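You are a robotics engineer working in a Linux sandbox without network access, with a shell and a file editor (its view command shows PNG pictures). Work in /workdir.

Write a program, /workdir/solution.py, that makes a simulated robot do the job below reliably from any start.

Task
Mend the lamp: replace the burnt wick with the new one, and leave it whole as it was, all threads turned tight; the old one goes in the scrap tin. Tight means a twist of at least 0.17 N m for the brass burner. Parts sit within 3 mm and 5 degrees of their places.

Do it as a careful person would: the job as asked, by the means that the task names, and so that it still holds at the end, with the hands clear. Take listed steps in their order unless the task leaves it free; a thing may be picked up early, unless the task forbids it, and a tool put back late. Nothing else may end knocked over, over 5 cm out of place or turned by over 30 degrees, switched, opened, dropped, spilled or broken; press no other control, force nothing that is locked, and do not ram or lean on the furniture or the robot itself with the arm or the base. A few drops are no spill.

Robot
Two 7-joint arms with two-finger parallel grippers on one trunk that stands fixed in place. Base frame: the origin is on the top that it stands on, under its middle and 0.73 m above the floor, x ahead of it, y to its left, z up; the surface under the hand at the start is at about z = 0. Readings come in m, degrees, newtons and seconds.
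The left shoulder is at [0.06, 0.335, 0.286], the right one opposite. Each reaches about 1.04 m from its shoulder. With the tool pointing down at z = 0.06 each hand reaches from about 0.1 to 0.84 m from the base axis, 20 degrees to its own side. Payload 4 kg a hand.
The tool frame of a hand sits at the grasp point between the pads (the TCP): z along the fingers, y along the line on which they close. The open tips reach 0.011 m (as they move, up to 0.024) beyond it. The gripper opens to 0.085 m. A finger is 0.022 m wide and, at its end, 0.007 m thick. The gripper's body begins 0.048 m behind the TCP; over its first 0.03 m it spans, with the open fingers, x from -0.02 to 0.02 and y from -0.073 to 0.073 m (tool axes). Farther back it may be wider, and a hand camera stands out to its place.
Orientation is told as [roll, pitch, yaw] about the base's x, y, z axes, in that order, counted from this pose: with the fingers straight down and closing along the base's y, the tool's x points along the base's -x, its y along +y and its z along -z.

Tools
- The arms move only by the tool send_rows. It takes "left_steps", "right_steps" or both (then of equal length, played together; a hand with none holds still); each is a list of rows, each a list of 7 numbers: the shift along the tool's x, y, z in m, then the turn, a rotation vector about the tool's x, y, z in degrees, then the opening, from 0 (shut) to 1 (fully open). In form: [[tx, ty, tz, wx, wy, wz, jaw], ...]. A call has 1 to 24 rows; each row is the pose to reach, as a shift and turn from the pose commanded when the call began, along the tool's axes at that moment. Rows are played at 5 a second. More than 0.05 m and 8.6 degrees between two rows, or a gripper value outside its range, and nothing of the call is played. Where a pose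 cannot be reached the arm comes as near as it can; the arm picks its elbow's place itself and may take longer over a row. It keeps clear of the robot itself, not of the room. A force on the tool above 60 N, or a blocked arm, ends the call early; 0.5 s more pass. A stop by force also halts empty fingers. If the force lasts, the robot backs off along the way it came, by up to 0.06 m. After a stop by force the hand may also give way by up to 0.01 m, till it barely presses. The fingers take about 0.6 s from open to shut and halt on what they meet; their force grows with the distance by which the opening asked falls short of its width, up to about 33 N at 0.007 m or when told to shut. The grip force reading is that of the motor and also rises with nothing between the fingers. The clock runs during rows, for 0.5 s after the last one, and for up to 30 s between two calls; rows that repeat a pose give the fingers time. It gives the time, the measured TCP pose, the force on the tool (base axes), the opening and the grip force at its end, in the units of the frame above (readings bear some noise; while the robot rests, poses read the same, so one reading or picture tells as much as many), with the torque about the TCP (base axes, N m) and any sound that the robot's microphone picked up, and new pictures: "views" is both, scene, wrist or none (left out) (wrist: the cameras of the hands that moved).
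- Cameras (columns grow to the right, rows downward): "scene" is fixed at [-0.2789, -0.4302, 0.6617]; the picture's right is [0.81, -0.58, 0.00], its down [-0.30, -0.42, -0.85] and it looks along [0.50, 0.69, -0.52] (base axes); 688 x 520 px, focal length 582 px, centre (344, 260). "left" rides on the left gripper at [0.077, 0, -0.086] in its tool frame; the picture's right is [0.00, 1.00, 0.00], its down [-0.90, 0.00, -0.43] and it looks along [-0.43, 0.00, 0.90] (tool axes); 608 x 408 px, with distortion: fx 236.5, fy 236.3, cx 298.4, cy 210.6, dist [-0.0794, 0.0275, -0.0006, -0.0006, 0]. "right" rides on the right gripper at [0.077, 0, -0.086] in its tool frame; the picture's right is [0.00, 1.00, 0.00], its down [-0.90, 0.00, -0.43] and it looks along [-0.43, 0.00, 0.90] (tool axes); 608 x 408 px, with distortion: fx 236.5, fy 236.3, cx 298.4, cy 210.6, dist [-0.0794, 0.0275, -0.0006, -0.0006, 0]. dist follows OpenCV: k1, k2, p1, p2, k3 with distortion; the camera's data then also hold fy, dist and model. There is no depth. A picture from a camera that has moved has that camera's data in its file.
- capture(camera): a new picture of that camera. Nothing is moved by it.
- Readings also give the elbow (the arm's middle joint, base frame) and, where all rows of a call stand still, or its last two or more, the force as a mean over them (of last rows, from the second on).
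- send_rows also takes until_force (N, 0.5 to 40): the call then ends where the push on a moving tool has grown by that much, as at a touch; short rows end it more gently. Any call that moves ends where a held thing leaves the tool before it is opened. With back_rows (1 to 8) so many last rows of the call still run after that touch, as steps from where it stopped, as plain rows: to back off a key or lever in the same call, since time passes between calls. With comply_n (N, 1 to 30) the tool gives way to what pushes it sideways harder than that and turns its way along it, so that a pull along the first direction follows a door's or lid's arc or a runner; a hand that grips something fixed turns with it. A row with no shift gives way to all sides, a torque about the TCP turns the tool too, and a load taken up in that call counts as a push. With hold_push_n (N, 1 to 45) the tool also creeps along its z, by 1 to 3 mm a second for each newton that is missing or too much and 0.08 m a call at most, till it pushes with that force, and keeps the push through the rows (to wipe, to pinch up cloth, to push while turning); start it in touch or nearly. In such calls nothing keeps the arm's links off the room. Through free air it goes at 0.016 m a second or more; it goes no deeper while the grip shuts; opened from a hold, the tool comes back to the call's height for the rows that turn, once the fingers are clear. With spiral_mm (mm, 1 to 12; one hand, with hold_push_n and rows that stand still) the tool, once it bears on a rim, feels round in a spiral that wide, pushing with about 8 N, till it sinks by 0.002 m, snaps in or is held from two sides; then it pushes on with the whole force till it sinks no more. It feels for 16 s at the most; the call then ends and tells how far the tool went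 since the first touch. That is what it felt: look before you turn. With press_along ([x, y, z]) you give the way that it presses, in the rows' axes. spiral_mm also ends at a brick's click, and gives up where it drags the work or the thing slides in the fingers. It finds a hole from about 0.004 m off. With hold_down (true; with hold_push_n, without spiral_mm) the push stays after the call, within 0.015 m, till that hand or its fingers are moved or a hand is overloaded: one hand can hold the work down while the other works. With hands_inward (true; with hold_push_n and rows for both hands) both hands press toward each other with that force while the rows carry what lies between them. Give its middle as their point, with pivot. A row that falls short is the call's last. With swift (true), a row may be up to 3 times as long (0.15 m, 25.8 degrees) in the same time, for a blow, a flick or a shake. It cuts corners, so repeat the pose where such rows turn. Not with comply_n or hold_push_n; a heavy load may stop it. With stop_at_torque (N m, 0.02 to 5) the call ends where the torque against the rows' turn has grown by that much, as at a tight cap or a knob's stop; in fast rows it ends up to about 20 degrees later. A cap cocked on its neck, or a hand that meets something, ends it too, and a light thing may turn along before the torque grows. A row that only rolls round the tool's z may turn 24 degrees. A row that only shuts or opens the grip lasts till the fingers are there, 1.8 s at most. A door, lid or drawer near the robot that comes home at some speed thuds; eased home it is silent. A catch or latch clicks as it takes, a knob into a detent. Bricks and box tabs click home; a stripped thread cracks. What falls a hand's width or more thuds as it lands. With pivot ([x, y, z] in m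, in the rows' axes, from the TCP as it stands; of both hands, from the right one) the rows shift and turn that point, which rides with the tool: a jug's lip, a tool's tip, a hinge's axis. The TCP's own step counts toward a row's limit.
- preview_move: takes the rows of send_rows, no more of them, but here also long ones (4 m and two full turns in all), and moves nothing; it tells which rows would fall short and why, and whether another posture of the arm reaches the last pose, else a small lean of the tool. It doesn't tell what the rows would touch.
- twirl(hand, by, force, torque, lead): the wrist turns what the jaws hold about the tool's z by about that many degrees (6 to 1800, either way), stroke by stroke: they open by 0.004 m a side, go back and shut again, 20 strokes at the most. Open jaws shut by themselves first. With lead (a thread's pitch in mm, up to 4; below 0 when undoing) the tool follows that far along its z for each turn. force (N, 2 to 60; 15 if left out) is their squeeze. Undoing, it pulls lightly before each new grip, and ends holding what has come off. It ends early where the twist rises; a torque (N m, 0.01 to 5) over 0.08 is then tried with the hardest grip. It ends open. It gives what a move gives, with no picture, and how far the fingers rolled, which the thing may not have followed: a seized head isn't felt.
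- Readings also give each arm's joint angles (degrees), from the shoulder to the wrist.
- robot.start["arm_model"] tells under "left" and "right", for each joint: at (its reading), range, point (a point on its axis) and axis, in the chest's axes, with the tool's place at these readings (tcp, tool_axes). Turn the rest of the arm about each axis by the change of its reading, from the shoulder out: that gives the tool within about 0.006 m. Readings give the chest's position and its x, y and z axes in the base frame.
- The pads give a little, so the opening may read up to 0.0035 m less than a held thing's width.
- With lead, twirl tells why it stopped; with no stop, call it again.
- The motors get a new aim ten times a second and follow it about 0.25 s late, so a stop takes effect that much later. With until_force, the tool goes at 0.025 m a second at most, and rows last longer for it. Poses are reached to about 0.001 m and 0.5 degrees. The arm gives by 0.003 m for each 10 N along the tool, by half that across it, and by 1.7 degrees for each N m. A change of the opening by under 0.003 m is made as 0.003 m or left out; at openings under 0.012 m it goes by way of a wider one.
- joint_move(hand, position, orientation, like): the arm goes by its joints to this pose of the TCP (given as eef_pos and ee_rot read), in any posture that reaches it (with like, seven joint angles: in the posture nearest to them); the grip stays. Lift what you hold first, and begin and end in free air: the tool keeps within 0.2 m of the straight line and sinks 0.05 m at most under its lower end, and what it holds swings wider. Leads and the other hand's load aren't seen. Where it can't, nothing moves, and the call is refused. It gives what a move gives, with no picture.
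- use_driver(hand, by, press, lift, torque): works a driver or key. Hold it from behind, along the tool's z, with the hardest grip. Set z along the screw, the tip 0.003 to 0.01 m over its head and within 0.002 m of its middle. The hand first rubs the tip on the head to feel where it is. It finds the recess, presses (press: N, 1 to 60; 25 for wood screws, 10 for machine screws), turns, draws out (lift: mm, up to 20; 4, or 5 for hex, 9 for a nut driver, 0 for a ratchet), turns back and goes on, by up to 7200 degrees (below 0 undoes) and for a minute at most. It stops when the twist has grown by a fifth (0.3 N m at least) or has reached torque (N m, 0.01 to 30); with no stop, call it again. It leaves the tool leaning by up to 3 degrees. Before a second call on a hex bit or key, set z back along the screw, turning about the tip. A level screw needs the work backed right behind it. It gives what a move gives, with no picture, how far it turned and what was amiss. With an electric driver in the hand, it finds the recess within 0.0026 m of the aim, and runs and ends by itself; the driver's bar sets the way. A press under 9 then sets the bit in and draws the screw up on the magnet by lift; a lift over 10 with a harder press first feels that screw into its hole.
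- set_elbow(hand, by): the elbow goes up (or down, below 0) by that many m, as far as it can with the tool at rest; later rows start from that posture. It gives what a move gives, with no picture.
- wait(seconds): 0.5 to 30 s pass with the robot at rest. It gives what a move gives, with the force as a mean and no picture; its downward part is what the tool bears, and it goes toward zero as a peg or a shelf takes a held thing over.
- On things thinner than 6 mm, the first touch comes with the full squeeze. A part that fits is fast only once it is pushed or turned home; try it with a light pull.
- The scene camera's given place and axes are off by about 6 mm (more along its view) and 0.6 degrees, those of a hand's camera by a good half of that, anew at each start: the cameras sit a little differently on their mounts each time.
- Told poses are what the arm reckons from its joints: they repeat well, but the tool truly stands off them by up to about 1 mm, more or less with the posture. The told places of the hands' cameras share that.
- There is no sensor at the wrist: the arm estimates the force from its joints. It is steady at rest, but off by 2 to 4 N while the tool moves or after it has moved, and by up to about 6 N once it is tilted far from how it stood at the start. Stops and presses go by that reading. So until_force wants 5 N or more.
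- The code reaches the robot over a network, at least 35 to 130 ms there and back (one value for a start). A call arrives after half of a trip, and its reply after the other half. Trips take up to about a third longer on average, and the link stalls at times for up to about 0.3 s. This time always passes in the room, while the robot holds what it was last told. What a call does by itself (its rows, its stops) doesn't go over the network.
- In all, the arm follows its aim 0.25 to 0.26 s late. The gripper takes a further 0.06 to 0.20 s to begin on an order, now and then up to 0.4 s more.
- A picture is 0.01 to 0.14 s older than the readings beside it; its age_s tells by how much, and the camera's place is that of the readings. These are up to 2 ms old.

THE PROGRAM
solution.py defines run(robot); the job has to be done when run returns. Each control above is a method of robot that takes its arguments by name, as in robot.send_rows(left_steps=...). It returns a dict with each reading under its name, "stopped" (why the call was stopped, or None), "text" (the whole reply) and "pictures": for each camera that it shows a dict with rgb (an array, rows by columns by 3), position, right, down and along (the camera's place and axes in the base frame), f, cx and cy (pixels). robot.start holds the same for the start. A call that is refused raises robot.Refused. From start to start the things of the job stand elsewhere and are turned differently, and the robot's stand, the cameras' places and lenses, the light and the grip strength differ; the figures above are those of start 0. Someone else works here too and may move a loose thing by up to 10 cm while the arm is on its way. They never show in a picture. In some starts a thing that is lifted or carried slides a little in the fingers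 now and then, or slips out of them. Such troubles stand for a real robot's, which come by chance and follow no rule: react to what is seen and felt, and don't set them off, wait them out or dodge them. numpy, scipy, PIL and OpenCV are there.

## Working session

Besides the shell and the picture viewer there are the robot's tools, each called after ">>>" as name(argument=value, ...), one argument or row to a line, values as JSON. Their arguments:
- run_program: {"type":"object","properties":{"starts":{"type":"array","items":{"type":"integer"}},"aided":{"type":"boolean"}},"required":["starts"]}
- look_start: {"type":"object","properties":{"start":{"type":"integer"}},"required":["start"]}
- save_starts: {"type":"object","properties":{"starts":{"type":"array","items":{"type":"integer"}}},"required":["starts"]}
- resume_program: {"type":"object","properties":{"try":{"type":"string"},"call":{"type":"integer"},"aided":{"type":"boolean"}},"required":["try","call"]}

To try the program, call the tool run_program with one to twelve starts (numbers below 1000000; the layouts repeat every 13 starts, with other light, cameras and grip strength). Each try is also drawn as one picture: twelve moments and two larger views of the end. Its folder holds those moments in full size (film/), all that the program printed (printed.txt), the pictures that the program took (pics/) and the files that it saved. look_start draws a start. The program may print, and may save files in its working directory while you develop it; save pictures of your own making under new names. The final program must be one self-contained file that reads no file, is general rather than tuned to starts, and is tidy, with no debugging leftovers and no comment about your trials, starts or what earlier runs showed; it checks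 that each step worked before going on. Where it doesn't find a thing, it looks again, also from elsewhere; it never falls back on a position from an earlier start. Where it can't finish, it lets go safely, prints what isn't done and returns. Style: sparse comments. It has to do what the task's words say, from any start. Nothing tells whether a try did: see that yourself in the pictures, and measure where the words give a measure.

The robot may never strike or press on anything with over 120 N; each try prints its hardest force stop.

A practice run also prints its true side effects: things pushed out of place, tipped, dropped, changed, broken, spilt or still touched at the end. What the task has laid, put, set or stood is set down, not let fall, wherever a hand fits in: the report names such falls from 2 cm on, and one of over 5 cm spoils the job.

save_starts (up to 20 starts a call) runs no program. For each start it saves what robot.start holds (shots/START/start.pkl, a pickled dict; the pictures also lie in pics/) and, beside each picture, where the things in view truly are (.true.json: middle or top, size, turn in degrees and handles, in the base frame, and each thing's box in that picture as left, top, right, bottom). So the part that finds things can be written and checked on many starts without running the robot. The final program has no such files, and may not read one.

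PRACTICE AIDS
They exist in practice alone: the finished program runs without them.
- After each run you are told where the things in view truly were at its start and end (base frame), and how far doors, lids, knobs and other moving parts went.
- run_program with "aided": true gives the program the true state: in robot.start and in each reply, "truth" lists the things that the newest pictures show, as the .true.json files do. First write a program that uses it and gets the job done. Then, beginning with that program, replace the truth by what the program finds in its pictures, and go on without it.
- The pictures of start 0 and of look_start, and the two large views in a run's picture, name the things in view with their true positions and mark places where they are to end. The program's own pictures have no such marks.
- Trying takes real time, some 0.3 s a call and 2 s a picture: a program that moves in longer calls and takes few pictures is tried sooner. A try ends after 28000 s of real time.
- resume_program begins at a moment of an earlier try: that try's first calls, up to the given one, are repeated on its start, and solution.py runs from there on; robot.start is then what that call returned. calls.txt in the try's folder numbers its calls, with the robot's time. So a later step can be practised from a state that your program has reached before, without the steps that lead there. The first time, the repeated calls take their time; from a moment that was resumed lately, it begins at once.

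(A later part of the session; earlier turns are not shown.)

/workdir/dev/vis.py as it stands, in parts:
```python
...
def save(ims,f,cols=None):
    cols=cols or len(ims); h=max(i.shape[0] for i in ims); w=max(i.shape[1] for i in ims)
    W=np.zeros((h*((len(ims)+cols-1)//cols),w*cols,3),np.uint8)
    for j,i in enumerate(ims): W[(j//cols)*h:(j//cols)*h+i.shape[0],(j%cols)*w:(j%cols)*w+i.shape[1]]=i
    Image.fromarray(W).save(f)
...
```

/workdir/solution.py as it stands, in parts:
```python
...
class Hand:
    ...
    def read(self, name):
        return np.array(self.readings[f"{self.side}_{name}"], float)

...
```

>>> resume_program(
  try="033_start103",
  call=311,
  aided=true,
)

```text
start 103: the program ran to its end; ended at 528 s after 13 calls; force stops 0; side effects: none; picture: runs/036_start103/film.png
truly, at the start (base frame, m): oil lamp base middle [0.141, 0.033, 0.081], turned -70.0 degrees; new wick middle [0.24, -0.162, 0.023], turned 161.0 degrees; glass chimney middle [0.141, 0.033, 0.203], turned -70.0 degrees; brass burner middle [0.141, 0.033, 0.135], turned -70.0 degrees; burnt wick middle [0.141, 0.033, 0.143], turned -70.0 degrees; paraffin scrap top [0.067, -0.148, 0.004], turned -2.0 degrees; lamp leaflet middle [0.462, 0.258, 0.133], turned -107.0 degrees
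truly, at the end (base frame, m): oil lamp base middle [0.142, 0.033, 0.081], turned -70.0 degrees; new wick middle [0.142, 0.033, 0.143], turned -159.0 degrees; glass chimney middle [0.3, -0.03, 0.075], turned -70.0 degrees; brass burner middle [0.142, 0.033, 0.135], turned 49.0 degrees; burnt wick middle [0.067, -0.148, 0.027], turned -70.0 degrees; paraffin scrap top [0.067, -0.148, 0.004], turned -2.0 degrees; scrap tin middle [0.067, -0.148, 0.013], turned -2.0 degrees; lamp leaflet middle [0.462, 0.258, 0.133], turned -107.0 degrees
right [0.1428, 0.0328, 0.1365] 0.0688 burner, lamp yaw (50.0, -70.0)
turned 2 twist 0.27
turned 4 twist 0.14
turned 6 twist 0.03
turned 8 twist -0.04
burner, lamp yaw (49.0, -70.0)
```

```bash
cd /workdir && cp tmp/final_028.py solution.py && cmp solution.py runs/033_start102/solution.py && echo restored
```

```text
restored
```

```bash
cd /workdir && python3 - <<'E'
import os
from PIL import Image, ImageDraw
d='runs/033_start102'
files=sorted((f for f in os.listdir(d+'/pics') if f.endswith('png') and not f.startswith('000')),key=lambda f:int(f.split('_')[0]))
caps=[l.split() for l in open(d+'/calls.txt') if 'capture' in l]
m={int(c[0]):(f,c[1]) for c,f in zip(caps,files)}
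ns=[136,138,141,146,152,210,215,222,229,232,242,244]
out=Image.new('RGB',(4*380,3*255))
for i,n in enumerate(ns):
    im=Image.open(d+'/pics/'+m[n][0]).convert('RGB').resize((380,255)); ImageDraw.Draw(im).text((4,4),f'{n} {m[n][1]}s',fill='yellow'); out.paste(im,(i%4*380,i//4*255))
out.save('tmp/m.png')
E
cmp solution.py tmp/final_028.py && python3 -c "import ast;ast.parse(open('solution.py').read());print('ok')"
```

```text
ok
```

View /workdir/tmp/m.png

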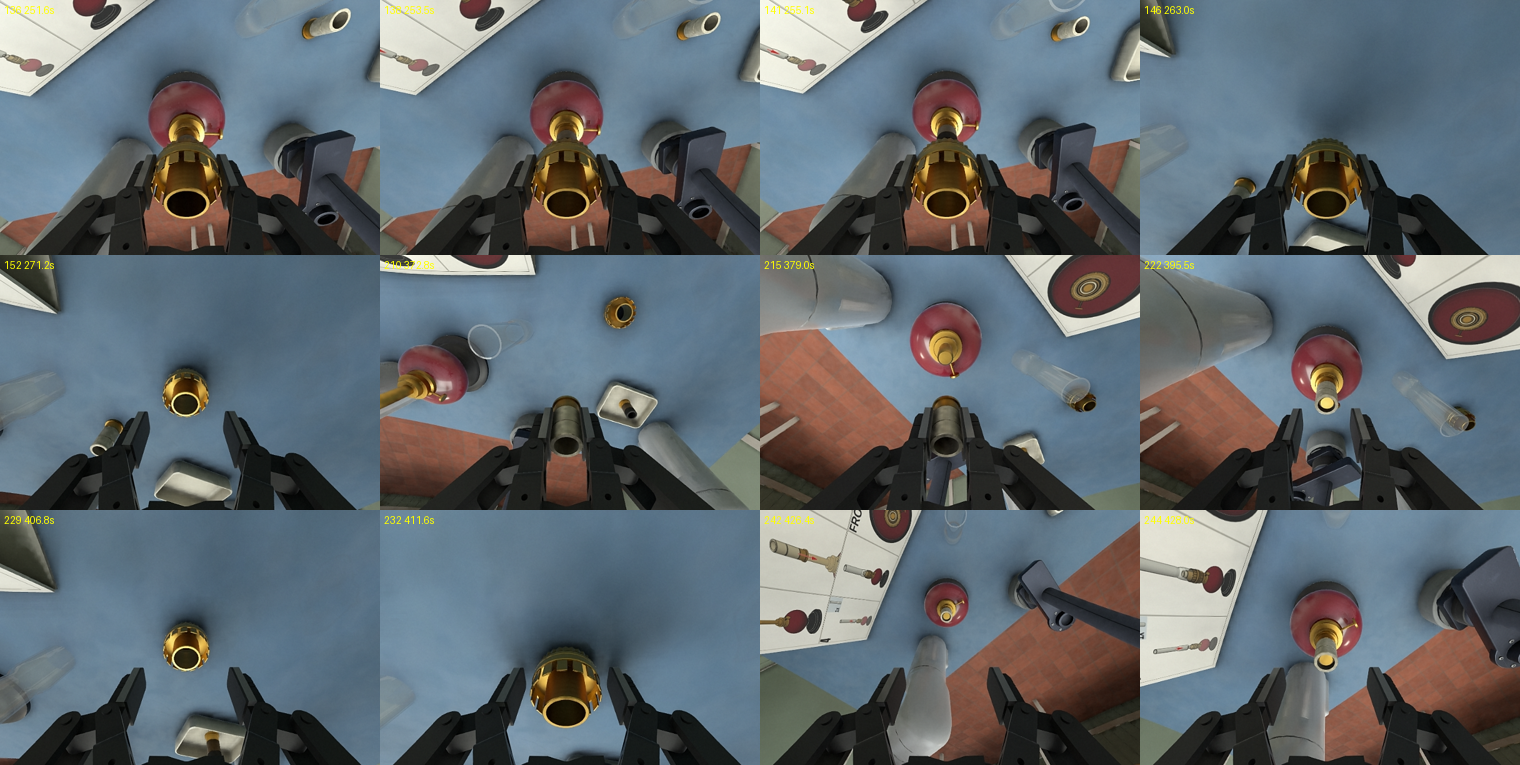

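```bash
cd /workdir && python3 - <<'E'
import os
from PIL import Image, ImageDraw
d='runs/033_start102'
files=sorted((f for f in os.listdir(d+'/pics') if f.endswith('png') and not f.startswith('000')),key=lambda f:int(f.split('_')[0]))
caps=[l.split() for l in open(d+'/calls.txt') if 'capture' in l]
sel=[(f,c[1]) for c,f in zip(caps,files) if 478<float(c[1])<640][:20]
out=Image.new('RGB',(5*304,4*204))
for i,(f,t) in enumerate(sel):
    im=Image.open(d+'/pics/'+f).convert('RGB').resize((304,204)); ImageDraw.Draw(im).text((4,4),f'{t}s',fill='yellow'); out.paste(im,(i%5*304,i//5*204))
out.save('tmp/m.png')
E
```

```text
(no output)
```

View /workdir/tmp/m.png

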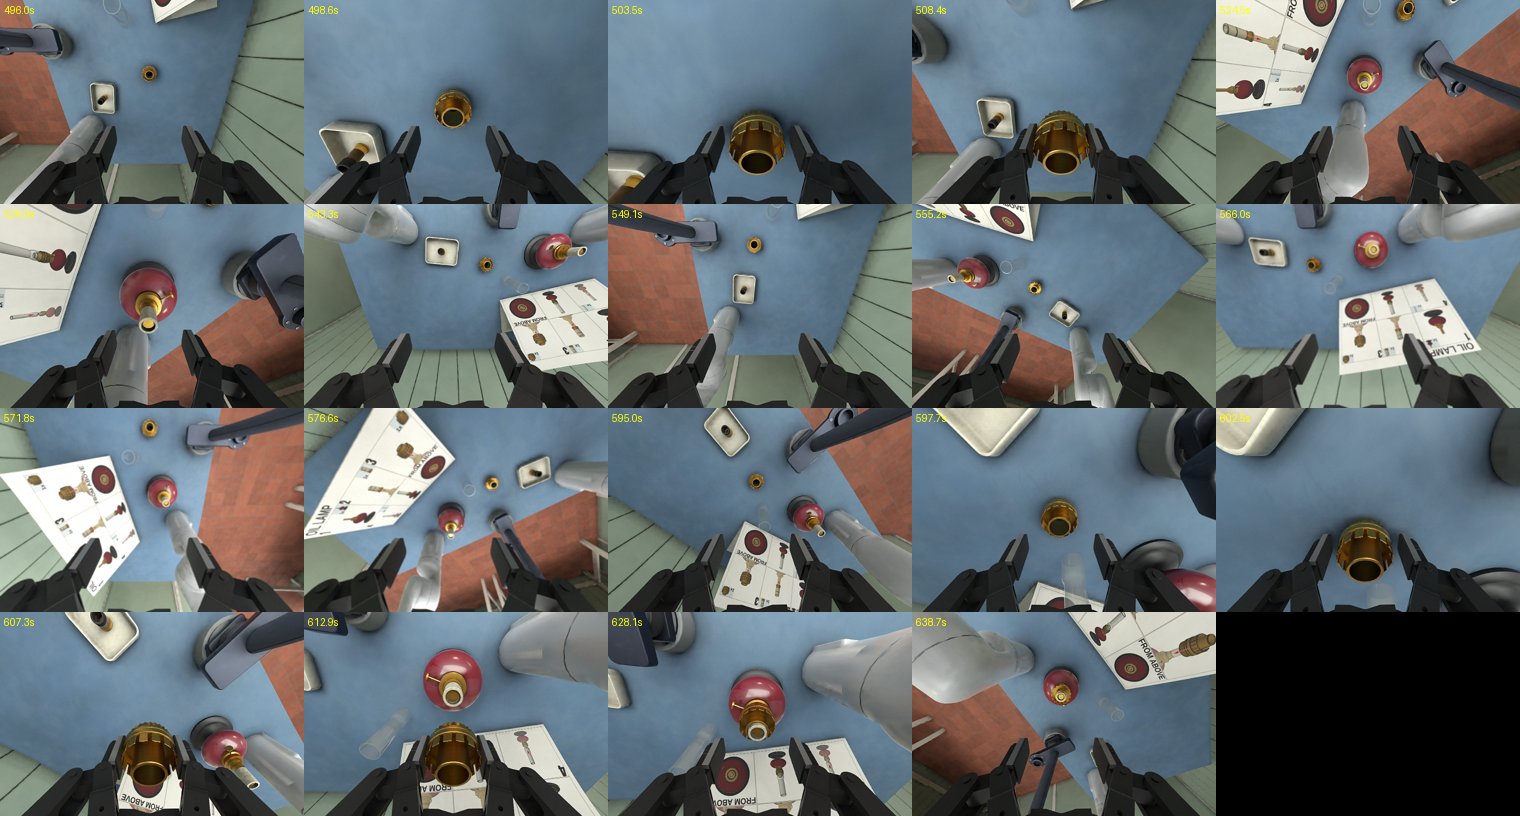

